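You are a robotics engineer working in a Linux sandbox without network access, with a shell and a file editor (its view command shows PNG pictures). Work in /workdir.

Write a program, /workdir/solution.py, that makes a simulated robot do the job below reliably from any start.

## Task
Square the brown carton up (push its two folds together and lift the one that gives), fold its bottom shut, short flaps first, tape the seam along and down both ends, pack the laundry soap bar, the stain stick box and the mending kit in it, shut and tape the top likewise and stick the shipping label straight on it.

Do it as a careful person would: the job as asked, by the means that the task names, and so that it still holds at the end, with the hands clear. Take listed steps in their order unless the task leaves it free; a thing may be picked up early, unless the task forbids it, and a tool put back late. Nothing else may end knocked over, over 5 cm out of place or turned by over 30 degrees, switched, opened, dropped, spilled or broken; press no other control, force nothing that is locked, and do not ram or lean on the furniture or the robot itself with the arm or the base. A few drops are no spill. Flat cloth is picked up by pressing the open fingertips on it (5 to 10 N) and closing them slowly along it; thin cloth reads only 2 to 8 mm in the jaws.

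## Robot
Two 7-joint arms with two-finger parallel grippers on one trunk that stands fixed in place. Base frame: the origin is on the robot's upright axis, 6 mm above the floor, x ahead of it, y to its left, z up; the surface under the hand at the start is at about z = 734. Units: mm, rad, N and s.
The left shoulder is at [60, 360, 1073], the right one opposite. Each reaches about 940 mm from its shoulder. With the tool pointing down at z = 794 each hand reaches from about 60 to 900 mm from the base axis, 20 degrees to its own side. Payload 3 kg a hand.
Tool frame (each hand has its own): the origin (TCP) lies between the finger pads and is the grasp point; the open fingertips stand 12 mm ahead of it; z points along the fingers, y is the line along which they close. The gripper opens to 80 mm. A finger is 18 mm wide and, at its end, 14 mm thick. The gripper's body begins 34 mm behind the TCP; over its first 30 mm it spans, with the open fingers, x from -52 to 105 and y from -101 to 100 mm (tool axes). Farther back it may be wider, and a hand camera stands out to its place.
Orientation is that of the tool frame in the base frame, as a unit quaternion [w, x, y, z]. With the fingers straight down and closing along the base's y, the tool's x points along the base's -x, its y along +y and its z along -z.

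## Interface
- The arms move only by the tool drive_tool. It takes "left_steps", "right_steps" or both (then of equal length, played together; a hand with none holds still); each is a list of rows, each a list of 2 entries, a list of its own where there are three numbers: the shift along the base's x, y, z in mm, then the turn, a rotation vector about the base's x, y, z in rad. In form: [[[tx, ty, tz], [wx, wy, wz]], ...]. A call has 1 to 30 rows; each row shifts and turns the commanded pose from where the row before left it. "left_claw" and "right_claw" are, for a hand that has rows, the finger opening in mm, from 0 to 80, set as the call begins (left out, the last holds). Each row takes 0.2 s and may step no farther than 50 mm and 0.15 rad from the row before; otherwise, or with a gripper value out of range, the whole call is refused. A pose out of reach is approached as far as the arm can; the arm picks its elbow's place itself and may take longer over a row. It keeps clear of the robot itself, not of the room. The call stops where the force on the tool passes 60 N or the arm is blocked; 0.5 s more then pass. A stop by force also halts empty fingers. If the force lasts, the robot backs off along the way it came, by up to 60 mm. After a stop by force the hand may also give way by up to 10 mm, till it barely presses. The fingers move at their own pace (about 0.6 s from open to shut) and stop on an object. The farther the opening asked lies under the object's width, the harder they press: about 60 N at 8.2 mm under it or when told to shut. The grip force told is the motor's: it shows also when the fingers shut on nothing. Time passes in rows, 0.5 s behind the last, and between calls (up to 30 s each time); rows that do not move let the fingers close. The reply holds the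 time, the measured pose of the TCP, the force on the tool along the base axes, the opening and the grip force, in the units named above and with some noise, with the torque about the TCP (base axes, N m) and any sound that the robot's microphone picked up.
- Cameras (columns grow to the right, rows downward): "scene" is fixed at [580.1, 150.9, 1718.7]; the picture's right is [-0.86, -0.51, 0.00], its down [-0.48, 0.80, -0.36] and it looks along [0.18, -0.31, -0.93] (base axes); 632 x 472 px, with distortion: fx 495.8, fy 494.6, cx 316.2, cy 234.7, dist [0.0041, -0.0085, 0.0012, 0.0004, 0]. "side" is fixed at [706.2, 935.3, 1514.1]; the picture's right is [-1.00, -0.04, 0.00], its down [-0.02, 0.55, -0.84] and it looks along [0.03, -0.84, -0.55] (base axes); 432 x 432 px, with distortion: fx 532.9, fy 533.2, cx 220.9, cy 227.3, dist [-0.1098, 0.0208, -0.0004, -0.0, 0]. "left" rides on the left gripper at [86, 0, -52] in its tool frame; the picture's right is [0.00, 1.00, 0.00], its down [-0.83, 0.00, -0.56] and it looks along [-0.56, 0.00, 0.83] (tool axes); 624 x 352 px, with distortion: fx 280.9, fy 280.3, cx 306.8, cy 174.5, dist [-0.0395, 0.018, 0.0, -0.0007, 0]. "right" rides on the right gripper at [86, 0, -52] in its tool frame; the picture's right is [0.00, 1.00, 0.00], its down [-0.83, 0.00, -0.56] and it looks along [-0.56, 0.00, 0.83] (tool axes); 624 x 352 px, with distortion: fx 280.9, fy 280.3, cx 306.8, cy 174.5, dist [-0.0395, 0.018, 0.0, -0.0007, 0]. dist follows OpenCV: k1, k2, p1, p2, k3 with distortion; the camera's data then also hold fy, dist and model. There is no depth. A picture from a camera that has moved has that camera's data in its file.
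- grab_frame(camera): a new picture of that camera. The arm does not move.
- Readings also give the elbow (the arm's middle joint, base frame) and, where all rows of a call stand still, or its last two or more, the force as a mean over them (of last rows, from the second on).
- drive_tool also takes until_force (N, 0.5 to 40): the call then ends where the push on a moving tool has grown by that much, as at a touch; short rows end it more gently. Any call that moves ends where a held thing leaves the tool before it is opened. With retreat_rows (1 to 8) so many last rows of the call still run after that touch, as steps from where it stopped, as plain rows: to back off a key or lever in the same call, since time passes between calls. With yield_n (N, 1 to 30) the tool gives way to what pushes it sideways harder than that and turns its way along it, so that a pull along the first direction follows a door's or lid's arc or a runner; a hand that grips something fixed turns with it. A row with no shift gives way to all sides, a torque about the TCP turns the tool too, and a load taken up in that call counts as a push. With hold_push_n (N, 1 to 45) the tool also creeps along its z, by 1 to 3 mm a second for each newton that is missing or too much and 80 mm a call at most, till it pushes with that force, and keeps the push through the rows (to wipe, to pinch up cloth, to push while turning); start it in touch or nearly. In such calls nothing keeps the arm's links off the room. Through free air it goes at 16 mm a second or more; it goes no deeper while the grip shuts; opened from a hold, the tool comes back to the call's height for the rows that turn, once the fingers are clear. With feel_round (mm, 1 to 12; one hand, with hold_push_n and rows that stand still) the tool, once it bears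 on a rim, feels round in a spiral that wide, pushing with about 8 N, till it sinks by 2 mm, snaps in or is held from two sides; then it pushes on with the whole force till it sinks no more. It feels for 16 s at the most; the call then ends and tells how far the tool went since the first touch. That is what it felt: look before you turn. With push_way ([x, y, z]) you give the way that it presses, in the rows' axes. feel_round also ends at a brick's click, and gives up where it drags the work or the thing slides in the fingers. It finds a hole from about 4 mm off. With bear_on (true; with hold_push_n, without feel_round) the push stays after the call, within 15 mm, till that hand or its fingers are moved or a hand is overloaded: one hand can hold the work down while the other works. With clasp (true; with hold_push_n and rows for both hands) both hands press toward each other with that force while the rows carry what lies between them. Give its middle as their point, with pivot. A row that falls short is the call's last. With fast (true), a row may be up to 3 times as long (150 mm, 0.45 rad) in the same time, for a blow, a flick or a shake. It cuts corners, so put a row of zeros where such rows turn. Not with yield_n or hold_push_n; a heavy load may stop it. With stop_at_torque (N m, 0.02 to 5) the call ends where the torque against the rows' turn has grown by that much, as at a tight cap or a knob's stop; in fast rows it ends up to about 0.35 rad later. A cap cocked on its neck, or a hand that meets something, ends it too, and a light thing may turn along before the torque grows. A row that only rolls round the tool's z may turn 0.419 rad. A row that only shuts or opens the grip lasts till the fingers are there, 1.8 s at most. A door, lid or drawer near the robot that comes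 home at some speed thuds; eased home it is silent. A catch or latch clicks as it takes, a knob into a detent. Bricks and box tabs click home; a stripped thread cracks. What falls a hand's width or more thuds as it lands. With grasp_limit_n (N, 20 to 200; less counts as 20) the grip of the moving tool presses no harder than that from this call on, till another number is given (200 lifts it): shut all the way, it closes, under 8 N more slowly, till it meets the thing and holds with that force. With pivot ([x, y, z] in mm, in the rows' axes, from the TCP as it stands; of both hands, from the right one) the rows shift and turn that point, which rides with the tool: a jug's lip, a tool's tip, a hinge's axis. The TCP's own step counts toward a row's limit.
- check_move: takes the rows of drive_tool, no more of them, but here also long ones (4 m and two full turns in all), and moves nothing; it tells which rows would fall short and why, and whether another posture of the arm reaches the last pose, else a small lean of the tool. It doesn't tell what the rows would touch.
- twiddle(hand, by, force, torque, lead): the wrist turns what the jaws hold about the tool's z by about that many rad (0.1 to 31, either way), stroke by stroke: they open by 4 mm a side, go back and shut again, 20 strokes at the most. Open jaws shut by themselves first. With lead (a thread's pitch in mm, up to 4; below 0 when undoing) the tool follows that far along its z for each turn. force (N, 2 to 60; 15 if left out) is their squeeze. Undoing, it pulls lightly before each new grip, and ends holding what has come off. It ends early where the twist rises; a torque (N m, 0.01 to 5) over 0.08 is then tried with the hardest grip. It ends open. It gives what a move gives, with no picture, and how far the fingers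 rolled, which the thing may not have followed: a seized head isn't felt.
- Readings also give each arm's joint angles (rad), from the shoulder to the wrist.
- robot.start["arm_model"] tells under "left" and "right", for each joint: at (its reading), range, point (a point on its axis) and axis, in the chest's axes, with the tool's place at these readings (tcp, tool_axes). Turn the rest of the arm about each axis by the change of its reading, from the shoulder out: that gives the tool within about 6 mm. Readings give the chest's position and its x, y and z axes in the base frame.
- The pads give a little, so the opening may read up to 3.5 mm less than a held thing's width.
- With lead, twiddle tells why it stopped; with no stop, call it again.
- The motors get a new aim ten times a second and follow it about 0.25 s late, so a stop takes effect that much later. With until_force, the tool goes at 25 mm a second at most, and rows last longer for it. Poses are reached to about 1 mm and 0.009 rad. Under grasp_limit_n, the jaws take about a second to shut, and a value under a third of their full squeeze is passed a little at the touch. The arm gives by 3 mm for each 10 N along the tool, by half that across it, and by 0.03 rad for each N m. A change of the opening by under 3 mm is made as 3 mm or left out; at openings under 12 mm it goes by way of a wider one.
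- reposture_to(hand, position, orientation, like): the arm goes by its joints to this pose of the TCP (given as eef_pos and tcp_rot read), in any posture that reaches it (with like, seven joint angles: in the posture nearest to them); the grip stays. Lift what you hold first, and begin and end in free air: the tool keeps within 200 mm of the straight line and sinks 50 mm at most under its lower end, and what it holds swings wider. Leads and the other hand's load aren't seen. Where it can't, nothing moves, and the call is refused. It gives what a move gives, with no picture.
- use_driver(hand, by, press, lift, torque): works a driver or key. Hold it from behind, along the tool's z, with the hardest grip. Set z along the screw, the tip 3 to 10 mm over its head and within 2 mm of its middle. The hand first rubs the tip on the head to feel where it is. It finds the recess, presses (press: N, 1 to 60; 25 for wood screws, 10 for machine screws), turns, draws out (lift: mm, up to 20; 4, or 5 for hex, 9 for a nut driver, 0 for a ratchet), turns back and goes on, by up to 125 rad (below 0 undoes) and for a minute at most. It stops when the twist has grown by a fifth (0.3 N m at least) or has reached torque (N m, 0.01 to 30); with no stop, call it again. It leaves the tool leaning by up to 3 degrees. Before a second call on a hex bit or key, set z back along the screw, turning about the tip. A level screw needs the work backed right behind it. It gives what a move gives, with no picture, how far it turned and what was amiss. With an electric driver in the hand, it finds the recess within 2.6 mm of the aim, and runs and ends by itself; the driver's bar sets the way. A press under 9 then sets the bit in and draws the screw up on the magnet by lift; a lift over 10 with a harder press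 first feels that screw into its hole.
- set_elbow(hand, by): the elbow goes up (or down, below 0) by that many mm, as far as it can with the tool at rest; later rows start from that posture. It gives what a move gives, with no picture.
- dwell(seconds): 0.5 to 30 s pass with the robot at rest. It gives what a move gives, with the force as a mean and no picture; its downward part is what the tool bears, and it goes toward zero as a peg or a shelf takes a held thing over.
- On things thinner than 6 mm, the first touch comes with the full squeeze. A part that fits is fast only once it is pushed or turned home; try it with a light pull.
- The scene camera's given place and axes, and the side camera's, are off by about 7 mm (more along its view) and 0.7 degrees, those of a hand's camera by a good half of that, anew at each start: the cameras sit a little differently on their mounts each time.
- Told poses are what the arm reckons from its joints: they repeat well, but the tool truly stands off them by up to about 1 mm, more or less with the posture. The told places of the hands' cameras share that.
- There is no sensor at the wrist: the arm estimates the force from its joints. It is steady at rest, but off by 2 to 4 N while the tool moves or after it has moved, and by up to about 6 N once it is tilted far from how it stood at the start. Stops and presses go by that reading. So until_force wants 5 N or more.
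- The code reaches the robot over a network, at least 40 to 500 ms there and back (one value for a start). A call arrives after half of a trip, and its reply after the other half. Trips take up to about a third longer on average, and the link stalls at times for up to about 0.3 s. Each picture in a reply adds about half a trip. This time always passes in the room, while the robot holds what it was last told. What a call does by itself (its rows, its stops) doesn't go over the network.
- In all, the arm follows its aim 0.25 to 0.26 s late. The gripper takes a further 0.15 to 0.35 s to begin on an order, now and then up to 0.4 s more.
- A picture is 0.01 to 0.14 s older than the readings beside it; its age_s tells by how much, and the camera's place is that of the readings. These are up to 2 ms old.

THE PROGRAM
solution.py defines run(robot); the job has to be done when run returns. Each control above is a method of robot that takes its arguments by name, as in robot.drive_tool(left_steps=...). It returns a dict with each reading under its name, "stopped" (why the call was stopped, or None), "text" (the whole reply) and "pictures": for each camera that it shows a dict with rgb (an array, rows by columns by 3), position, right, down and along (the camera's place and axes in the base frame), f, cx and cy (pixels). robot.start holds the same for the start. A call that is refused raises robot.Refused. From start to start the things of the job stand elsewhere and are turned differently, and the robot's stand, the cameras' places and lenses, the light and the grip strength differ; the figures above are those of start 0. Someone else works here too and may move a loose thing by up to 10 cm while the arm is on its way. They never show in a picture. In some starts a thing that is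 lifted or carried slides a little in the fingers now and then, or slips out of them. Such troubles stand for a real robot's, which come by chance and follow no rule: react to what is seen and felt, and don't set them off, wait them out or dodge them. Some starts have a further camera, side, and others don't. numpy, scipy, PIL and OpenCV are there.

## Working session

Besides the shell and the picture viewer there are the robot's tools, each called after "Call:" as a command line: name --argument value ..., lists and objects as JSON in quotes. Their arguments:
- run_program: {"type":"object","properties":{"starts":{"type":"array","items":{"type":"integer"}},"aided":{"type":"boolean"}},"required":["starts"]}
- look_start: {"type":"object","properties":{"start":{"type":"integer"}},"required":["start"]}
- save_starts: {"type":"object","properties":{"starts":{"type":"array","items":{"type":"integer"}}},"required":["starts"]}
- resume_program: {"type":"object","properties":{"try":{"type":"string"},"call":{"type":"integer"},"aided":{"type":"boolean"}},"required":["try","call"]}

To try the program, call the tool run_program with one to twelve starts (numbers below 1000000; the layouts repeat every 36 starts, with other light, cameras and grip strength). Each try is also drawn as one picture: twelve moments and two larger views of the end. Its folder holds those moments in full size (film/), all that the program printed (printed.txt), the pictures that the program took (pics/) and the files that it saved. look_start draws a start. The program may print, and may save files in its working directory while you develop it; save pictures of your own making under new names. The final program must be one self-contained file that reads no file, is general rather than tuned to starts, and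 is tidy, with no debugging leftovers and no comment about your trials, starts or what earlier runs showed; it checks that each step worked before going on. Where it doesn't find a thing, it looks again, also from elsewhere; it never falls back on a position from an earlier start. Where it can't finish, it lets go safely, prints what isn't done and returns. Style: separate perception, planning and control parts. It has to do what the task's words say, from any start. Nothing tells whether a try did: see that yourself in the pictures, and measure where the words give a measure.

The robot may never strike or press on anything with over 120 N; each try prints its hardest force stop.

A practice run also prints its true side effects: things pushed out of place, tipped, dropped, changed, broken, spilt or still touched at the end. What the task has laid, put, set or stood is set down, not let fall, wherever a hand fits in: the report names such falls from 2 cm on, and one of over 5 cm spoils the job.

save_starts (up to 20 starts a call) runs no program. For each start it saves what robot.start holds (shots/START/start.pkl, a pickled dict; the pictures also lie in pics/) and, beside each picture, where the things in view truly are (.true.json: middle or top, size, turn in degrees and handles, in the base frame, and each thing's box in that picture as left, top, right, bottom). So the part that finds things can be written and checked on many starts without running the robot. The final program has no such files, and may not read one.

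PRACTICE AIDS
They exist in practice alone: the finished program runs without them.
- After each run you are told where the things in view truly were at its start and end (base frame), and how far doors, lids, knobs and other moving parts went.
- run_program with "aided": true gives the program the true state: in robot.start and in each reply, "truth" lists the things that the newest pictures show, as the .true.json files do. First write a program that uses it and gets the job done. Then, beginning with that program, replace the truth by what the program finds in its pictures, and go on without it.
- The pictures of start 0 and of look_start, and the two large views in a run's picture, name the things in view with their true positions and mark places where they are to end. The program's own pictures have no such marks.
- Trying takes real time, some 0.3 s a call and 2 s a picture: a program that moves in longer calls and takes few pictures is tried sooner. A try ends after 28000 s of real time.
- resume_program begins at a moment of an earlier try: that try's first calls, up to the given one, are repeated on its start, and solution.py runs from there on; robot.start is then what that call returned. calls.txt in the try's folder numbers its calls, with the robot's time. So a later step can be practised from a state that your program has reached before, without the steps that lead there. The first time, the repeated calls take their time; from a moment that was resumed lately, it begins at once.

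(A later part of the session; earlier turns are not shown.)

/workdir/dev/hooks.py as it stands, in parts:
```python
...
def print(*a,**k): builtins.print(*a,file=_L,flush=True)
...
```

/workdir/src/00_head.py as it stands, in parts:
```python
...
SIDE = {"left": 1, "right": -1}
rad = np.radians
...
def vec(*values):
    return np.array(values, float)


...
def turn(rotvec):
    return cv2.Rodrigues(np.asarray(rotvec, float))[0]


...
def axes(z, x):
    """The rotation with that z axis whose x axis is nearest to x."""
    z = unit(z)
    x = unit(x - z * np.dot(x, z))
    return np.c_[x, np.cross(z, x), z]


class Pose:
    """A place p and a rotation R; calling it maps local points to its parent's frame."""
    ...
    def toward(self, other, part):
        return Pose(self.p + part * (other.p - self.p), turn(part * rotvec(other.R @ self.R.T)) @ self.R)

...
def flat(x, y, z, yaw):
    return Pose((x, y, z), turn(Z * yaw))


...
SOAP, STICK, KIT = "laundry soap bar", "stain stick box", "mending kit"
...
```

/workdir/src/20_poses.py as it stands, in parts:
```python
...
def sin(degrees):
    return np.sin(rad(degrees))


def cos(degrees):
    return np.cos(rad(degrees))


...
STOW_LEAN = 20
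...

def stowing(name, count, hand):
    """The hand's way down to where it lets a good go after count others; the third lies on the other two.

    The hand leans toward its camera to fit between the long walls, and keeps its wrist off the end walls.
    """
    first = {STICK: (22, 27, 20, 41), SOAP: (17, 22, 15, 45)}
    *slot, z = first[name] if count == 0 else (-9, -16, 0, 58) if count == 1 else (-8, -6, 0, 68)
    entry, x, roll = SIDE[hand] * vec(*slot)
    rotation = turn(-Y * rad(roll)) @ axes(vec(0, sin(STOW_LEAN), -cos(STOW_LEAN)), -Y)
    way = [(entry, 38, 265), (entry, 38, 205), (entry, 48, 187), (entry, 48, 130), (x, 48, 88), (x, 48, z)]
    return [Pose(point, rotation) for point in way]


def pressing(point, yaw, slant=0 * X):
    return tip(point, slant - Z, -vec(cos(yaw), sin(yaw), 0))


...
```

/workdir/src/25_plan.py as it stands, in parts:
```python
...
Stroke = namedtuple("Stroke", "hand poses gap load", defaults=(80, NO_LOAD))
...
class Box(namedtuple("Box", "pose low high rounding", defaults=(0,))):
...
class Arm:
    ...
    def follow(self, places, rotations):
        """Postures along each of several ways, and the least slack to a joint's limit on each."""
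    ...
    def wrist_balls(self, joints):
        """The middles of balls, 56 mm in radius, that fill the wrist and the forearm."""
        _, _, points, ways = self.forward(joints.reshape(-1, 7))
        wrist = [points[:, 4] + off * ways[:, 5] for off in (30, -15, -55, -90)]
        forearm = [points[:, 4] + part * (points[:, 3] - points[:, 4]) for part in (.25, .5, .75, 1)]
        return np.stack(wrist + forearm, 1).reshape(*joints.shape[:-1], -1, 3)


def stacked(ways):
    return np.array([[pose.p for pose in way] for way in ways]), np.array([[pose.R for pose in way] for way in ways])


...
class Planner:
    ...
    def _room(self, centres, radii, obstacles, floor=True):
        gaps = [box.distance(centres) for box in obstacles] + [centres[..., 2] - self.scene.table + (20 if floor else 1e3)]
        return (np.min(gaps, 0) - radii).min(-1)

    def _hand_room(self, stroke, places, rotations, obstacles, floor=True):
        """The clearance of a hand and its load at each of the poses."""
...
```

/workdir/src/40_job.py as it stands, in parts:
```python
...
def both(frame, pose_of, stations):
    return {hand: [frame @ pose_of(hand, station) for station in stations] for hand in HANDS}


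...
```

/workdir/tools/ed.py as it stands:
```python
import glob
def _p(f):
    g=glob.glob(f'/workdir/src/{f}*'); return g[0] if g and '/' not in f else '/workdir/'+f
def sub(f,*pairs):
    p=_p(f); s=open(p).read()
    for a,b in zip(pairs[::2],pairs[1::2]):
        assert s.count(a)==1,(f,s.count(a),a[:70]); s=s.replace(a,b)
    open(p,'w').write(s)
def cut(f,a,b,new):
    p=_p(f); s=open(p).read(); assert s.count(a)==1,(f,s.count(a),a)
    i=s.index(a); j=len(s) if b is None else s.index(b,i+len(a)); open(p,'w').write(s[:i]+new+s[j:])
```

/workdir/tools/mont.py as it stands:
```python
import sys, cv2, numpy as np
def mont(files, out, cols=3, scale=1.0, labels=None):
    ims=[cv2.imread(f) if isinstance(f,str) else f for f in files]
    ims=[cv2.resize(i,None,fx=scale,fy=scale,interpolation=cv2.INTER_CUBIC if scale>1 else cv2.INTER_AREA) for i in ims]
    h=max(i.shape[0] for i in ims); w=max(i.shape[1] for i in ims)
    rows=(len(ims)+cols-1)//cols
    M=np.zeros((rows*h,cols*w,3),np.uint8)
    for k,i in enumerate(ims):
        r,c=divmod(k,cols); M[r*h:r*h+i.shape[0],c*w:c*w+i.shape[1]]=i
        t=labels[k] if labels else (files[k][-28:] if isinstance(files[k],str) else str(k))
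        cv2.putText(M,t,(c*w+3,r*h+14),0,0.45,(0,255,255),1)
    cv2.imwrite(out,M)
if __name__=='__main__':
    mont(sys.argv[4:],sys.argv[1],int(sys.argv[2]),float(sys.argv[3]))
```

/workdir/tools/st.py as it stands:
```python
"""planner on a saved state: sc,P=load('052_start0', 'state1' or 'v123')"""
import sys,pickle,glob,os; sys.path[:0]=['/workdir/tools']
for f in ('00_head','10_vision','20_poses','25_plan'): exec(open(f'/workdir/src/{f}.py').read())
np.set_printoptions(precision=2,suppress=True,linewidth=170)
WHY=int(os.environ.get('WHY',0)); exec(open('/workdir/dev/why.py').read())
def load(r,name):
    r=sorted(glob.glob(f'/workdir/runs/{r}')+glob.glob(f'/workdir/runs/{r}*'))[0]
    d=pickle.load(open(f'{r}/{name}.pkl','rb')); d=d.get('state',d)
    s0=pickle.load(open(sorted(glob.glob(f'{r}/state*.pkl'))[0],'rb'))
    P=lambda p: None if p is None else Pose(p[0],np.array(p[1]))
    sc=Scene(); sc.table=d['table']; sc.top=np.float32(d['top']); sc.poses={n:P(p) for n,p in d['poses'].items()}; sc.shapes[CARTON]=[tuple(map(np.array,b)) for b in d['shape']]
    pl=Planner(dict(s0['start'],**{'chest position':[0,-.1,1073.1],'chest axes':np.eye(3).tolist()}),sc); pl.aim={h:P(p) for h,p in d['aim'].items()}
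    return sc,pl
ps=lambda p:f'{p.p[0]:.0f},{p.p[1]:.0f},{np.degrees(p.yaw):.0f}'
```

Call:
run_program --starts '[0,1,2,3]' --aided true

```text
start 0: the program ran to its end; ended at 772 s after 298 calls; force stops 0; side effects: none; picture: runs/055_start0/film.png
truly, at the start (base frame, mm): brown carton middle [716.0, -137.0, 735.0], turned -95.0 degrees; laundry soap bar middle [659.0, 50.0, 751.0], turned -174.0 degrees; brown carton inside top [671.0, -133.0, 822.0], turned -95.0 degrees; stain stick box middle [668.0, 144.0, 752.0], turned 12.0 degrees; mending kit middle [778.0, 85.0, 748.0], turned -120.0 degrees; shipping label middle [893.0, 109.0, 809.0], turned -104.0 degrees; brown carton back bottom flap middle [607.0, -297.0, 745.0], turned to 0.0 degrees (shut 90.0, open 0.0); brown carton front bottom flap middle [622.0, -128.0, 735.0], turned to 0.0 degrees (shut 90.0, open 0.0); brown carton left bottom flap middle [629.0, -94.0, 742.0], turned to 0.0 degrees (shut 90.0, open 0.0); brown carton back wall middle [700.0, -306.0, 745.0], turned to 178.0 degrees (shut 90.0, open 0.0); brown carton left wall middle [719.0, -102.0, 742.0], turned to 2.0 degrees (shut 90.0, open 0.0); brown carton back top flap middle [794.0, -314.0, 745.0], turned to 0.0 degrees (shut 90.0, open 0.0); brown carton front top flap middle [809.0, -145.0, 735.0], turned to 0.0 degrees (shut 90.0, open 0.0)
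truly, at the end (base frame, mm): brown carton middle [680.0, -222.0, 870.0], turned -7.0 degrees; laundry soap bar middle [659.0, 50.0, 751.0], turned -174.0 degrees; brown carton inside top [691.0, -136.0, 915.0], turned -7.0 degrees; stain stick box middle [668.0, 144.0, 752.0], turned 12.0 degrees; mending kit middle [778.0, 85.0, 748.0], turned -120.0 degrees; shipping label middle [893.0, 109.0, 809.0], turned -104.0 degrees; brown carton right bottom flap middle [772.0, -144.0, 914.0], turned to 94.3 degrees (shut 90.0, open 0.0); brown carton right wall middle [815.0, -150.0, 870.0], turned to 87.9 degrees (shut 90.0, open 0.0); brown carton back bottom flap middle [702.0, -93.0, 921.0], turned to 90.3 degrees (shut 90.0, open 0.0); brown carton front bottom flap middle [685.0, -179.0, 921.0], turned to 90.3 degrees (shut 90.0, open 0.0); brown carton back wall middle [707.0, -50.0, 870.0], turned to 92.1 degrees (shut 90.0, open 0.0); brown carton left bottom flap middle [615.0, -128.0, 914.0], turned to 93.7 degrees (shut 90.0, open 0.0); brown carton right top flap middle [815.0, -151.0, 780.0], turned to 0.0 degrees (shut 90.0, open 0.0); brown carton back top flap middle [707.0, -50.0, 776.0], turned to 0.0 degrees (shut 90.0, open 0.0); brown carton front top flap middle [680.0, -221.0, 776.0], turned to 1.1 degrees (shut 90.0, open 0.0); brown carton left wall middle [573.0, -121.0, 870.0], turned to 87.9 degrees (shut 90.0, open 0.0)
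truly, parts that move: brown carton back bottom flap turns from 90 (shut) to 0 (open) degrees: 0 at the start, 0 to 90.4 on the way, 90.3 at the end; brown carton front bottom flap turns from 90 (shut) to 0 (open) degrees: 0 at the start, -0.2 to 90.4 on the way, 90.3 at the end; brown carton left bottom flap turns from 90 (shut) to 0 (open) degrees: 0 at the start, 0 to 153.7 on the way, 93.7 at the end; brown carton back wall turns from 90 (shut) to 0 (open) degrees: 178 at the start, 45 to 178 on the way, 92.1 at the end; brown carton left wall turns from 90 (shut) to 0 (open) degrees: 2 at the start, 2 to 135 on the way, 87.9 at the end; brown carton back top flap turns from 90 (shut) to 0 (open) degrees: 0 at the start, -0.7 to 0.7 on the way, 0 at the end; brown carton front top flap turns from 90 (shut) to 0 (open) degrees: 0 at the start, 0 to 1.9 on the way, 1.1 at the end; brown carton right bottom flap turns from 90 (shut) to 0 (open) degrees: -0 at the start, -0 to 154.7 on the way, 94.3 at the end
FAILED step 5 call 298: Failure the tape does not cover the seam and both ends sim 772s real 822s

start 1: the program ran to its end; ended at 1069 s after 459 calls; force stops 0; side effects: pc label is still touched; picture: runs/055_start1/film.png
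truly, at the start (base frame, mm): brown carton middle [583.0, 7.0, 751.0], turned -93.0 degrees; laundry soap bar middle [420.0, 140.0, 766.0], turned -88.0 degrees; brown carton inside top [539.0, 9.0, 838.0], turned -93.0 degrees; stain stick box middle [450.0, 238.0, 767.0], turned 16.0 degrees; mending kit middle [571.0, 213.0, 763.0], turned -86.0 degrees; shipping label middle [675.0, 251.0, 824.0], turned -109.0 degrees; brown carton back wall middle [575.0, -163.0, 761.0], turned to 178.0 degrees (shut 90.0, open 0.0); brown carton back top flap middle [668.0, -168.0, 761.0], turned to 0.0 degrees (shut 90.0, open 0.0); brown carton right wall middle [573.0, -198.0, 754.0], turned to 2.0 degrees (shut 90.0, open 0.0); brown carton back bottom flap middle [481.0, -158.0, 761.0], turned to 0.0 degrees (shut 90.0, open 0.0); brown carton right top flap middle [663.0, -202.0, 754.0], turned to -0.0 degrees (shut 90.0, open 0.0); brown carton front top flap middle [677.0, 2.0, 751.0], turned to 0.0 degrees (shut 90.0, open 0.0); brown carton right bottom flap middle [483.0, -193.0, 754.0], turned to -0.0 degrees (shut 90.0, open 0.0); brown carton left wall middle [585.0, 42.0, 758.0], turned to 2.0 degrees (shut 90.0, open 0.0); brown carton left top flap middle [675.0, 37.0, 758.0], turned to 0.0 degrees (shut 90.0, open 0.0); brown carton front bottom flap middle [490.0, 12.0, 751.0], turned to 0.0 degrees (shut 90.0, open 0.0)
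truly, at the end (base frame, mm): brown carton middle [647.0, 83.0, 802.0], turned 0.0 degrees; laundry soap bar middle [679.0, -27.0, 772.0], turned 90.0 degrees; brown carton inside top [647.0, -3.0, 757.0], turned 0.0 degrees; stain stick box middle [632.0, -37.0, 773.0], turned 90.0 degrees; mending kit middle [644.0, -44.0, 804.0], turned 92.0 degrees; shipping label middle [660.0, 40.0, 871.0], turned -89.0 degrees; brown carton front top flap middle [647.0, 40.0, 852.0], turned to 90.4 degrees (shut 90.0, open 0.0); brown carton back top flap middle [654.0, -47.0, 852.0], turned to 90.3 degrees (shut 90.0, open 0.0); brown carton left top flap middle [572.0, -2.0, 843.0], turned to 97.3 degrees (shut 90.0, open 0.0); brown carton right top flap middle [730.0, -5.0, 844.0], turned to 95.9 degrees (shut 90.0, open 0.0); brown carton back wall middle [654.0, -90.0, 802.0], turned to 92.2 degrees (shut 90.0, open 0.0); brown carton right wall middle [772.0, -3.0, 802.0], turned to 87.8 degrees (shut 90.0, open 0.0); brown carton left wall middle [529.0, -4.0, 802.0], turned to 87.8 degrees (shut 90.0, open 0.0); brown carton back bottom flap middle [654.0, -47.0, 751.0], turned to 90.0 degrees (shut 90.0, open 0.0); brown carton front bottom flap middle [647.0, 40.0, 751.0], turned to 90.0 degrees (shut 90.0, open 0.0); brown carton right bottom flap middle [729.0, -5.0, 755.0], turned to 89.7 degrees (shut 90.0, open 0.0)
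truly, parts that move: brown carton back wall turns from 90 (shut) to 0 (open) degrees: 178 at the start, 45 to 178 on the way, 92.2 at the end; brown carton back top flap turns from 90 (shut) to 0 (open) degrees: 0 at the start, -0.1 to 90.4 on the way, 90.3 at the end; brown carton right wall turns from 90 (shut) to 0 (open) degrees: 2 at the start, 2 to 135 on the way, 87.8 at the end; brown carton back bottom flap turns from 90 (shut) to 0 (open) degrees: 0 at the start, -0.5 to 90.4 on the way, 90 at the end; brown carton right top flap turns from 90 (shut) to 0 (open) degrees: -0 at the start, -0 to 157.2 on the way, 95.9 at the end; brown carton front top flap turns from 90 (shut) to 0 (open) degrees: 0 at the start, 0 to 90.4 on the way, 90.4 at the end; brown carton right bottom flap turns from 90 (shut) to 0 (open) degrees: -0 at the start, -0 to 155.5 on the way, 89.7 at the end; brown carton left wall turns from 90 (shut) to 0 (open) degrees: 2 at the start, 2 to 135 on the way, 87.8 at the end
FAILED step 11 call 459: FellShort a hand fell short of its goal sim 1069s real 1093s

start 2: the program ran to its end; ended at 1153 s after 409 calls; force stops 0; side effects: none; picture: runs/055_start2/film.png
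truly, at the start (base frame, mm): brown carton middle [602.0, -132.0, 735.0], turned -84.0 degrees; laundry soap bar middle [576.0, 73.0, 750.0], turned 175.0 degrees; brown carton inside top [557.0, -137.0, 821.0], turned -84.0 degrees; stain stick box middle [439.0, 116.0, 751.0], turned -74.0 degrees; mending kit middle [608.0, 188.0, 747.0], turned -167.0 degrees; shipping label middle [728.0, 148.0, 808.0], turned -100.0 degrees; brown carton back wall middle [618.0, -301.0, 744.0], turned to 178.0 degrees (shut 90.0, open 0.0); brown carton back top flap middle [712.0, -292.0, 744.0], turned to 0.0 degrees (shut 90.0, open 0.0); brown carton right wall middle [622.0, -336.0, 738.0], turned to 2.0 degrees (shut 90.0, open 0.0); brown carton back bottom flap middle [525.0, -310.0, 744.0], turned to 0.0 degrees (shut 90.0, open 0.0); brown carton right top flap middle [711.0, -327.0, 738.0], turned to -0.0 degrees (shut 90.0, open 0.0); brown carton right bottom flap middle [532.0, -345.0, 738.0], turned to -0.0 degrees (shut 90.0, open 0.0); brown carton left wall middle [598.0, -97.0, 741.0], turned to 2.0 degrees (shut 90.0, open 0.0); brown carton front top flap middle [695.0, -123.0, 735.0], turned to 0.0 degrees (shut 90.0, open 0.0); brown carton left top flap middle [688.0, -88.0, 741.0], turned to 0.0 degrees (shut 90.0, open 0.0); brown carton front bottom flap middle [508.0, -141.0, 735.0], turned to 0.0 degrees (shut 90.0, open 0.0)
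truly, at the end (base frame, mm): brown carton middle [678.0, -328.0, 785.0], turned -91.0 degrees; laundry soap bar middle [568.0, -320.0, 753.0], turned 0.0 degrees; brown carton inside top [592.0, -325.0, 741.0], turned -91.0 degrees; stain stick box middle [562.0, -370.0, 758.0], turned 0.0 degrees; mending kit middle [551.0, -317.0, 784.0], turned 179.0 degrees; shipping label middle [728.0, 148.0, 808.0], turned -100.0 degrees; brown carton back top flap middle [505.0, -330.0, 879.0], turned to 0.7 degrees (shut 90.0, open 0.0); brown carton right top flap middle [588.0, -408.0, 840.0], turned to 79.1 degrees (shut 90.0, open 0.0); brown carton left top flap middle [595.0, -250.0, 830.0], turned to 93.2 degrees (shut 90.0, open 0.0); brown carton front top flap middle [678.0, -328.0, 879.0], turned to 0.1 degrees (shut 90.0, open 0.0); brown carton right wall middle [589.0, -450.0, 785.0], turned to 87.9 degrees (shut 90.0, open 0.0); brown carton back wall middle [505.0, -330.0, 785.0], turned to 92.1 degrees (shut 90.0, open 0.0); brown carton left wall middle [594.0, -207.0, 785.0], turned to 87.9 degrees (shut 90.0, open 0.0); brown carton right bottom flap middle [588.0, -407.0, 738.0], turned to 89.7 degrees (shut 90.0, open 0.0); brown carton left bottom flap middle [595.0, -250.0, 739.0], turned to 90.8 degrees (shut 90.0, open 0.0); brown carton back bottom flap middle [548.0, -331.0, 735.0], turned to 90.0 degrees (shut 90.0, open 0.0)
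truly, parts that move: brown carton back wall turns from 90 (shut) to 0 (open) degrees: 178 at the start, 45 to 178 on the way, 92.1 at the end; brown carton back top flap turns from 90 (shut) to 0 (open) degrees: 0 at the start, -0.1 to 2.4 on the way, 0.7 at the end; brown carton right wall turns from 90 (shut) to 0 (open) degrees: 2 at the start, 2 to 135 on the way, 87.9 at the end; brown carton back bottom flap turns from 90 (shut) to 0 (open) degrees: 0 at the start, -0.2 to 90.5 on the way, 90 at the end; brown carton right top flap turns from 90 (shut) to 0 (open) degrees: -0 at the start, -0 to 130.5 on the way, 79.1 at the end; brown carton right bottom flap turns from 90 (shut) to 0 (open) degrees: -0 at the start, -0 to 165.5 on the way, 89.7 at the end; brown carton left wall turns from 90 (shut) to 0 (open) degrees: 2 at the start, 2 to 135 on the way, 87.9 at the end; brown carton front top flap turns from 90 (shut) to 0 (open) degrees: 0 at the start, -1 to 2.6 on the way, 0.1 at the end
FAILED step 8 call 409: Failure the short flaps do not stay folded sim 1152s real 1075s

start 3: the program ran to its end; ended at 451 s after 149 calls; force stops 0; side effects: parcel back bottom is still touched; parcel front bottom is still touched; pc gun is still touched; picture: runs/055_start3/film.png
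truly, at the start (base frame, mm): brown carton middle [733.0, -156.0, 733.0], turned -93.0 degrees; laundry soap bar middle [771.0, 35.0, 748.0], turned -1.0 degrees; brown carton inside top [688.0, -153.0, 820.0], turned -93.0 degrees; stain stick box middle [643.0, 35.0, 749.0], turned 3.0 degrees; mending kit middle [716.0, 131.0, 745.0], turned -55.0 degrees; shipping label middle [920.0, 140.0, 806.0], turned -70.0 degrees; brown carton back bottom flap middle [630.0, -320.0, 743.0], turned to 0.0 degrees (shut 90.0, open 0.0); brown carton right bottom flap middle [632.0, -356.0, 736.0], turned to -0.0 degrees (shut 90.0, open 0.0); brown carton front bottom flap middle [639.0, -151.0, 733.0], turned to 0.0 degrees (shut 90.0, open 0.0); brown carton left bottom flap middle [645.0, -116.0, 740.0], turned to 0.0 degrees (shut 90.0, open 0.0); brown carton back wall middle [724.0, -325.0, 743.0], turned to 178.0 degrees (shut 90.0, open 0.0); brown carton right wall middle [722.0, -361.0, 736.0], turned to 2.0 degrees (shut 90.0, open 0.0); brown carton left wall middle [735.0, -121.0, 740.0], turned to 2.0 degrees (shut 90.0, open 0.0); label feeder middle [945.0, 149.0, 769.0], turned -70.0 degrees
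truly, at the end (base frame, mm): brown carton middle [687.0, -218.0, 868.0], turned -9.0 degrees; laundry soap bar middle [771.0, 35.0, 748.0], turned -1.0 degrees; brown carton inside top [701.0, -133.0, 912.0], turned -9.0 degrees; stain stick box middle [643.0, 35.0, 749.0], turned 3.0 degrees; mending kit middle [716.0, 131.0, 745.0], turned -55.0 degrees; shipping label middle [920.0, 140.0, 806.0], turned -70.0 degrees; brown carton left bottom flap middle [626.0, -122.0, 912.0], turned to 93.7 degrees (shut 90.0, open 0.0); brown carton left wall middle [584.0, -113.0, 868.0], turned to 87.7 degrees (shut 90.0, open 0.0); blue tape gun middle [796.0, -149.0, 1080.0], turned -10.0 degrees; brown carton front bottom flap middle [694.0, -176.0, 918.0], turned to 90.4 degrees (shut 90.0, open 0.0); brown carton back bottom flap middle [715.0, -91.0, 918.0], turned to 90.4 degrees (shut 90.0, open 0.0); brown carton back wall middle [722.0, -48.0, 868.0], turned to 92.3 degrees (shut 90.0, open 0.0); brown carton left top flap middle [584.0, -113.0, 778.0], turned to -0.0 degrees (shut 90.0, open 0.0); brown carton right bottom flap middle [782.0, -144.0, 911.0], turned to 94.3 degrees (shut 90.0, open 0.0); brown carton front top flap middle [687.0, -218.0, 774.0], turned to 0.8 degrees (shut 90.0, open 0.0); brown carton back top flap middle [722.0, -48.0, 774.0], turned to 0.5 degrees (shut 90.0, open 0.0)
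truly, parts that move: brown carton back bottom flap turns from 90 (shut) to 0 (open) degrees: 0 at the start, -0.8 to 90.4 on the way, 90.4 at the end; brown carton right bottom flap turns from 90 (shut) to 0 (open) degrees: -0 at the start, -0 to 154.5 on the way, 94.3 at the end; brown carton front bottom flap turns from 90 (shut) to 0 (open) degrees: 0 at the start, 0 to 90.4 on the way, 90.4 at the end; brown carton left bottom flap turns from 90 (shut) to 0 (open) degrees: 0 at the start, 0 to 153.6 on the way, 93.7 at the end; brown carton back wall turns from 90 (shut) to 0 (open) degrees: 178 at the start, 45 to 178 on the way, 92.3 at the end; brown carton right wall turns from 90 (shut) to 0 (open) degrees: 2 at the start, 2 to 135 on the way, 87.7 at the end; brown carton left wall turns from 90 (shut) to 0 (open) degrees: 2 at the start, 2 to 135 on the way, 87.7 at the end; brown carton right top flap turns from 90 (shut) to 0 (open) degrees: -0 at the start, -0 to -0 on the way, 0 at the end
FAILED step 5 call 149: FellShort a hand fell short of its goal sim 451s real 446s
```

```bash
cd /workdir; N=400 W=130 ./lg 055_start0 "STEP 5" | grep "roll\|!!\|tape_cover\|set_down" | sed -E 's/ g2[0-9.]+\/[0-9.]+//; s/<run_tape|<roll_till//' | head -24;  echo; N=400 W=200 Q=1 ./lg 055_start3 "STEP 5" | grep -v "PIC\|track" | sed -n '7,40p' | sed -E 's/ g2[0-9.]+\/[0-9.]+//; s/hand out of reach, approached as far as the arm can//' | head -12
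```

```text
[158] 420s roll |r 863,-167,1059 F-1,1,-6
[159] 421s roll |r 863,-167,1059 F-1,1,-6
[160] 423s roll |r 853,-166,1059 F-1,-0,-6
[161] 424s roll |r 852,-165,1059 F0,0,-6
[162] 425s roll |r 850,-165,1059 F1,-1,-6 heard: rip
[163] 432s roll |r 775,-151,1111 F3,-0,-4 heard: rip, rip
[164] 436s roll |r 728,-142,1114 F0,-0,7 heard: rip
[167] 449s roll |r 478,-98,1094 F-1,-0,5 heard: rip, rip, rip, rip, rip
[168] 450s roll |r 478,-98,1094 F-1,-0,6
[169] 454s roll |r 450,-93,1072 F-3,2,-4
[170] 455s roll |r 454,-94,1066 F-6,2,-5 heard: rip
[171] 460s roll |r 432,-89,1003 F-9,2,-6 heard: rip, rip
[172] 464s roll |r 468,-96,1033 F-6,1,-6 heard: snap
[173] 466s roll |r 448,-92,1051 F-2,-0,-6
[174] 471s roll |r 467,-299,1154 F-3,0,-7
[178] 481s set_down |r 720,-588,776 F-1,-0,-5
[179] 482s set_down |r 720,-588,764 F0,-1,0
[181] 487s set_down |r 720,-588,851 F1,-1,-2 g56.0
     tape_cover -> (0.29 1.00 1.00) 
[209] 549s roll |r 866,-164,1059 F-2,1,-5
[210] 551s roll |r 866,-164,1059 F-2,1,-5
[211] 552s roll |r 855,-163,1059 F0,0,-6
[212] 554s roll |r 854,-162,1059 F-0,0,-6
[213] 555s roll |r 852,-162,1060 F1,0,-6

[131] 407s travel |r 857,-595,850 F-1,0,2 g55.9 q-0.4,1.2,0.1,0.9,0.3,0.9,-1.2
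[133] 411s take_gun |r 860,-596,761 F-0,-0,0 g55.9 q-0.4,1.5,0.1,0.5,0.3,1.0,-1.2
[134] 413s jaws |r 859,-595,760 F1,-0,2 q-0.4,1.5,0.1,0.5,0.3,1.0,-1.2
[136] 415s take_gun |r 860,-596,850 F-1,-0,-3 q-0.4,1.2,0.1,0.8,0.3,1.0,-1.2
[137] 422s _cross |r 801,-353,1181 F0,1,-4 q-0.4,0.6,0.2,1.2,1.1,1.5,1.4
[138] 424s travel |r 800,-353,1182 F0,1,-4 q-0.4,0.6,0.2,1.2,1.1,1.5,1.4
[139] 425s travel |r 803,-352,1183 F-0,2,-3 q-0.4,0.6,0.2,1.1,1.1,1.5,1.4
[141] 431s roll |r 882,-163,1078 F1,2,-3 q-0.3,1.2,1.0,0.8,0.3,1.1,1.6
[142] 433s roll |r 882,-163,1078 F0,2,-3 q-0.3,1.2,1.0,0.8,0.3,1.1,1.6
[143] 435s roll |r 871,-162,1078 F0,2,-5 q-0.4,1.1,1.0,1.0,0.4,1.0,1.6
[144] 436s roll |r 870,-161,1079 F2,1,-2 q-0.4,1.1,1.0,1.0,0.4,1.0,1.6
[145] 438s roll |r 868,-161,1079 F2,1,-3 q-0.4,1.1,1.0,1.0,0.4,1.0,1.6
```

```bash
cd /workdir && N=400 W=200 Q=1 ./lg 055_start3 "\[146" | sed -E 's/ g2[0-9.]+\/[0-9.]+//; s/hand out of reach, approached as far as the arm can//' | head -9; grep -n "tape_cover" runs/055_start0/log.txt; grep "PIC" runs/055_start0/log.txt | awk '{print $1}' | tr -d '\n' | grep -o "\[18.*\[20[0-9]\]"; ./py tools/mont.py /tmp/m.png 2 0.8 $(for n in 184 185 186 187 188 189 190 191 192 193 194; do ls runs/055_start0/v$n.png 2>/dev/null; done)
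```

```text
[146] 439s roll |r 867,-162,1078 F4,1,-3 q-0.4,1.1,1.0,1.0,0.4,1.0,1.6 heard: rip
[147] 446s roll |r 791,-148,1130 F4,2,-3 q-0.8,0.9,1.2,1.6,0.5,0.6,1.2 heard: rip, rip, rip
[148] 450s roll |r 752,-142,1129 F3,2,9 q-0.9,0.8,1.4,1.8,0.5,0.5,1.1 right : row 12 (row 12: the arm would meet the other arm; short by 4
  !! FellShort a hand fell short of its goal
[149] 451s tape  |l 622,-121,932 F-3,-1,17 g79.0 q0.7,0.7,0.1,1.3,-0.1,1.1,0.6 left : row 1 (row 1: the arm would meet the other arm; short by 20.0 m
  !! FellShort a hand fell short of its goal
FAILED step 5 call 149: FellShort a hand fell short of its goal
    ("tape the bottom", lambda: self.tape(OPEN_HEIGHT)),
<run_path>.FellShort: a hand fell short of its goal
243:     tape_cover -> (0.29 1.00 1.00) 
301:     tape_cover -> (0.58 1.00 1.00) 
355:     tape_cover -> (0.58 1.00 1.00) 
[184][185][190][193][200][203][208]
```

View /tmp/m.png

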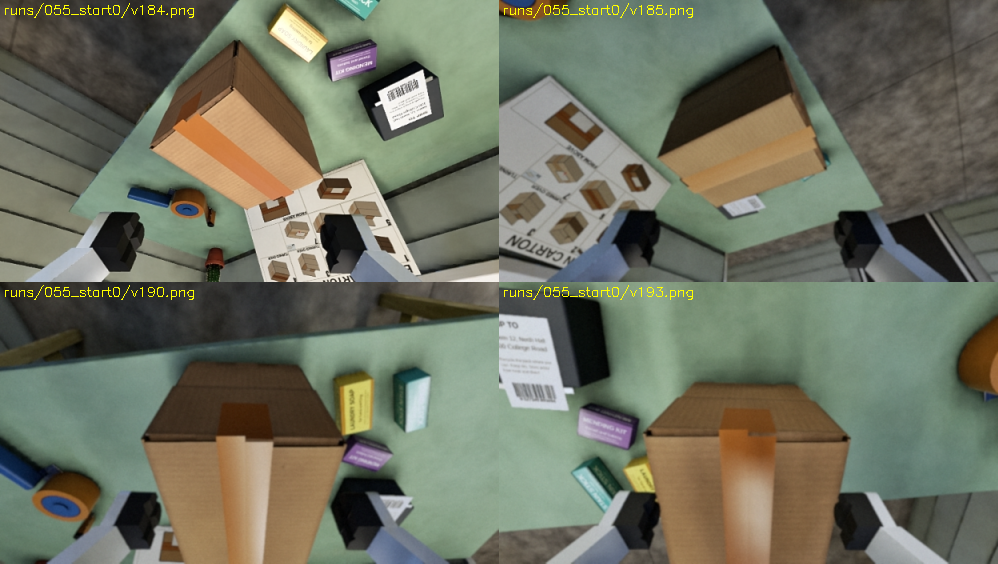

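```bash
cd /workdir && N=400 W=230 Q=1 ./lg 055_start1 "STEP 11" | grep -v "PIC\|_cross\|travel" | sed -E 's/hand out of reach, approached as far as the arm can//' | head -12; N=400 W=150 G=1 ./lg 055_start2 "STEP 7" "STEP 8" | grep "close_up\|stow\|holds\|new_in\|!!\|snap<look PIC" | sed -E 's/(label|feede|leafl|tape):[^ ]*//g; s/ [a-z][a-z]=[0-9-]+//g' | head -50
```

```text
=== STEP 11 stick the label on call 437 real 1030s cpu 53s
     find shipping label -> 676.1,252.3,-19.8 
     labelling -> 30 
[446] 1041s stick_label  |l 628,264,839 F-0,0,0 g23.7 q0.3,0.4,-0.1,2.3,-2.5,0.8,1.0
[448] 1043s jaws |l 629,264,841 F-0,-1,4 g0.2/57.4 q0.3,0.4,-0.1,2.3,-2.5,0.8,1.0
[449] 1048s stick_label  |l 610,272,928 F1,1,-2 g0.2/58.2 q0.3,0.2,-0.1,2.4,-2.4,0.6,0.9
[456] 1062s stick_label  |l 615,36,883 F0,-1,5 g0.2/58.5 q0.5,0.6,0.2,1.8,-1.0,1.1,-0.1
[459] 1069s stick_label  |r 708,-76,872 F1,0,-0 q0.7,0.7,-0.4,1.6,0.7,0.9,-1.6 right : row 7 (row 7: the arm would meet the other arm; short by 6.0 mm and 0.0 rad)
  !! FellShort a hand fell short of its goal
FAILED step 11 call 459: FellShort a hand fell short of its goal
<run_path>.FellShort: a hand fell short of its goal

[246] snap<look PIC right carto:662,-280,785/-90/t90 soap:576,73,750/175 stick:439,116,751/-74 kit:608,188,747/-167 
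     close_up stain  3,-2,2 0,0,1 0.79
[259] 735s holds_lightly |r 435,131,829 F-0,0,1 g56.0
     close_up stain  2,-2,2 0,0,0 0.81
[276] 764s holds |r 436,131,776 F-2,0,-0 g35.6/2.7
     close_up stain L 1,-2,7 -0,5,0 0.76
[281] 778s stow |r 528,-310,820 F-2,-3,4 g35.6/3.3
[282] 782s stow |r 529,-310,774 F-1,-2,3 g35.6/3.5
[284] 787s stow |r 528,-305,981 F-3,-3,1 g42.8
[287] snap<look PIC right carto:662,-280,785/-90/t90 soap:576,73,750/175 stick:544,-313,760/1/t19 kit:608,188,747/-167  fb
     new_in_carton stain stick box -> 0.85 
     close_up laund  -0,1,-2 0,0,-5 0.34
[295] 808s holds |r 603,68,780 F-2,1,-3 g50.0/24.7
     close_up laund L -13,-1,2 0,14,0 0.23
[301] 825s stow |r 527,-268,822 F-1,-2,-1 g50.0/24.6
[302] 827s stow |r 528,-268,806 F-0,-2,-2 g49.8/23.9 stopped in row 7 (right hand): the force on the tool changed by as much as was asked; the command
[304] 832s stow |r 528,-274,980 F-0,-0,-0 g56.8
[308] snap<look PIC right carto:663,-282,785/-90/t90 soap:553,-278,754/1 stick:548,-327,758/2 kit:608,188,747/-167  
     new_in_carton laundry soap bar -> 0.95 
[322] snap<look PIC left carto:663,-282,785/-90/t90 soap:553,-278,754/1 stick:548,-327,758/2 kit:553,189,747/-167  
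     close_up mendi  -1,-0,0 0,0,-1 0.87
[335] 886s holds_lightly |r 545,188,822 F-1,-2,-0 g72.0
     close_up mendi  -2,1,0 0,0,0 0.89
[349] 910s holds |r 545,188,768 F-2,-2,2 g51.6/2.0
     close_up mendi L 0,2,2 0,0,0 0.88
[354] 922s stow |r 528,-275,821 F-1,0,3 g51.6/2.2
[355] 924s stow |r 528,-276,800 F-1,-1,2 g51.6/2.2
[357] 930s stow |r 527,-274,980 F0,-2,0 g58.8
[361] snap<look PIC right carto:663,-282,785/-90/t90 soap:553,-278,754/1 stick:548,-327,758/2 kit:535,-275,785/-180 
     new_in_carton mending kit -> 1.06 
```

```bash
cd /workdir && for r in 055_start2 055_start1; do N=900 W=400 ./lg $r "STEP 3" | grep -A0 "wait<fold_short\|wait dwell\|short_flap_angle\|STEP [3489]\|snap<look PIC right" | awk '/STEP [38]/{p=1} /STEP [49]/{p=0} p' | sed -E 's/.*PIC.*( [lr][bt]=[0-9]+ [lr][bt]=[0-9]+).*/\1/; s/\[[0-9]+\] [0-9]+s wait dwell//; s/ +short_flap_angle ->//; s/[0-9]+,-?[0-9]+,[0-9]+ F/F/g' | tr '\n' ' ' | sed -E 's/ \|l/\n|l/g; s/===/\n/g'; echo; done
```

```text
 STEP 3 fold the bottom's short flaps call 88 real 216s cpu 20s -- [93] 243s wait<fold_short_flaps dwell
|l F-2,-3,2/1.1 |r F-1,3,6/0.5 --  lb=87 rb=87 --  88   86  -- [104] 273s wait<fold_short_flaps dwell
|l F-1,0,-0 |r F-2,1,4/0.5 --  lb=87 rb=87 --  88   86  -- [115] 321s wait<fold_short_flaps dwell
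|l F-0,0,-1 |r F-4,2,4/0.6 --  lb=87 rb=87 --  87   86  -- [126] 369s wait<fold_short_flaps dwell
|l F0,-4,1/1.5 |r F0,4,4/1.1 [127] 400s wait<fold_short_flaps dwell
|l F0,-4,1/1.8 |r F0,4,4/0.9 [128] 430s wait<fold_short_flaps dwell
|l F0,-4,1/1.4 |r F0,4,4/0.8 --  lb=103 rb=101 --  106   100  
 STEP 8 fold the top's short flaps call 361 real 884s cpu 43s -- [366] 954s wait<fold_short_flaps dwell
|l F1,-4,1/0.6 |r F-2,9,20/1.2 --  lt=93 rt=76 --  94   48  -- [378] 986s wait<fold_short_flaps dwell
|l F-1,-0,-1 |r F-4,7,27/1.6 --  lt=93 rt=79 --  94   80  -- [389] 1035s wait<fold_short_flaps dwell
|l F-1,-0,-0 |r F-1,9,32/1.5 --  lt=93 rt=79 --  94   80  -- [401] 1084s wait<fold_short_flaps dwell
|l F-0,0,-1 |r F-3,8,32/1.5 [402] 1115s wait<fold_short_flaps dwell
|l F0,0,-1 |r F-2,8,32/2.1 [403] 1145s wait<fold_short_flaps dwell
|l F-0,0,-1 |r F-2,8,32/1.7 --  lt=93 rt=79 --  94   80  

 STEP 3 fold the bottom's short flaps call 83 real 217s cpu 22s -- [88] 235s wait<fold_short_flaps dwell
|l F1,-5,6/1.1 |r F2,3,4 --  lb=86 rb=86 --  85   85  -- [100] 265s wait<fold_short_flaps dwell
|l F2,-5,5/1.2 |r F2,4,4 --  lb=96 rb=95 --  95   93  
 STEP 8 fold the top's short flaps call 336 real 743s cpu 43s -- [342] 791s wait<fold_short_flaps dwell
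|l F2,-5,5 |r F2,4,5 --  lt=87 rt=87 --  87   87  -- [353] 824s wait<fold_short_flaps dwell
|l F2,-6,4 |r F2,4,3/0.6 --  lt=97 rt=96 --  98   95  
```

```bash
cd /workdir && ./py - <<'E'
from ed import *
cut('20_poses','def stowing(','def pressing(','''def stowing(name, count, hand):
    """The hand's way down to where it lets a good go after count others.

    The goods keep to the middle, out of the short flaps' way: the second is brought up to the first from the
    side, and the third lies on both. The hand leans toward its camera to fit between the long walls.
    """
    first = {STICK: [(15, 12, 130), (21, 12, 88), (21, 12, 41)], SOAP: [(13, 10, 130), (18, 10, 88), (18, 10, 44)]}
    second = [(-9, 0, 150), (-29, -16, 76), (-20, -5, 61)]
    third = [(-8, 0, 130), (-4, 0, 88), (-4, 0, 68)]
    (entry, roll, _), *_ = inside = (first.get(name), second, third)[count]
    way = [(entry, roll, z) for z in (265, 205, 187)] + inside
    rotation = axes(vec(0, sin(STOW_LEAN), -cos(STOW_LEAN)), -Y)
    return [Pose((SIDE[hand] * x, 48 if z < 200 else 38, z), turn(-Y * SIDE[hand] * rad(roll)) @ rotation) for x, roll, z in way]


''')
E
./py - <<'E'
from st import *
sc,P=load('055_start2','state7')
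for h,x,y,a in [('right',577,-281,90),('right',700,-110,90),('right',700,-110,120),('right',700,-200,105),('right',560,-380,75),('left',650,-3,90),('left',565,-100,75),('left',700,0,75)]:
    c=flat(x,y,sc.table,rad(a))
    walls=[Box(c,(s*122-2,-89,0),(s*122+2,89,185)) for s in (1,-1)]+[Box(c,(-124,s*87-2,0),(124,s*87+2,189)) for s in (1,-1)]
    o=''
    for n,k in ((STICK,0),(SOAP,0),(SOAP,1),(KIT,2)):
        w=[c@p for p in stowing(n,k,h)]; w=[a_.toward(b,t) for a_,b in zip(w,w[1:]) for t in (.33,.67,1)]
        s=Stroke(h,w,50); p,R=stacked([w]); q,m=P.arms[h].follow(p,R)
        hr=P._hand_room(s,p,R,walls,False)[0]; wr=P._room(P.arms[h].wrist_balls(q),56,walls,False)[0]
        o+=f' | hand {hr.min():.0f}@{hr.argmin()} wrist {wr.min():.0f}@{wr.argmin()} {m[0]:.2f}'
    print(h[0],x,y,a,o)
E
```

```text
r 577 -281 90  | hand 1@7 wrist 21@14 0.79 | hand 1@7 wrist 24@14 0.77 | hand 1@8 wrist 34@11 0.30 | hand 1@7 wrist 50@14 0.62
r 700 -110 90  | hand 1@7 wrist 23@14 0.82 | hand 1@7 wrist 27@14 0.83 | hand 1@8 wrist 19@11 0.63 | hand 1@7 wrist 40@14 0.85
r 700 -110 120  | hand 1@7 wrist 16@14 0.54 | hand 1@9 wrist 20@14 0.51 | hand 1@9 wrist 36@11 0.25 | hand 1@10 wrist 50@14 0.43
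r 700 -200 105  | hand 1@9 wrist 18@14 0.64 | hand 1@10 wrist 22@14 0.62 | hand 1@13 wrist 33@11 0.31 | hand 1@11 wrist 50@14 0.53
r 560 -380 75  | hand 1@10 wrist 21@14 0.76 | hand 1@11 wrist 24@14 0.75 | hand 1@12 wrist 34@11 0.29 | hand 1@7 wrist 50@14 0.63
l 650 -3 90  | hand 1@7 wrist 24@14 0.79 | hand 1@7 wrist 27@14 0.81 | hand 1@8 wrist 36@11 0.80 | hand 1@7 wrist 50@14 0.87
l 565 -100 75  | hand 1@9 wrist 23@14 0.82 | hand 1@10 wrist 27@14 0.83 | hand 1@13 wrist 36@11 0.77 | hand 1@11 wrist 50@14 0.89
l 700 0 75  | hand 1@9 wrist 15@14 0.54 | hand 1@10 wrist 20@14 0.56 | hand 1@13 wrist 39@14 0.60 | hand 1@11 wrist 50@14 0.61
```

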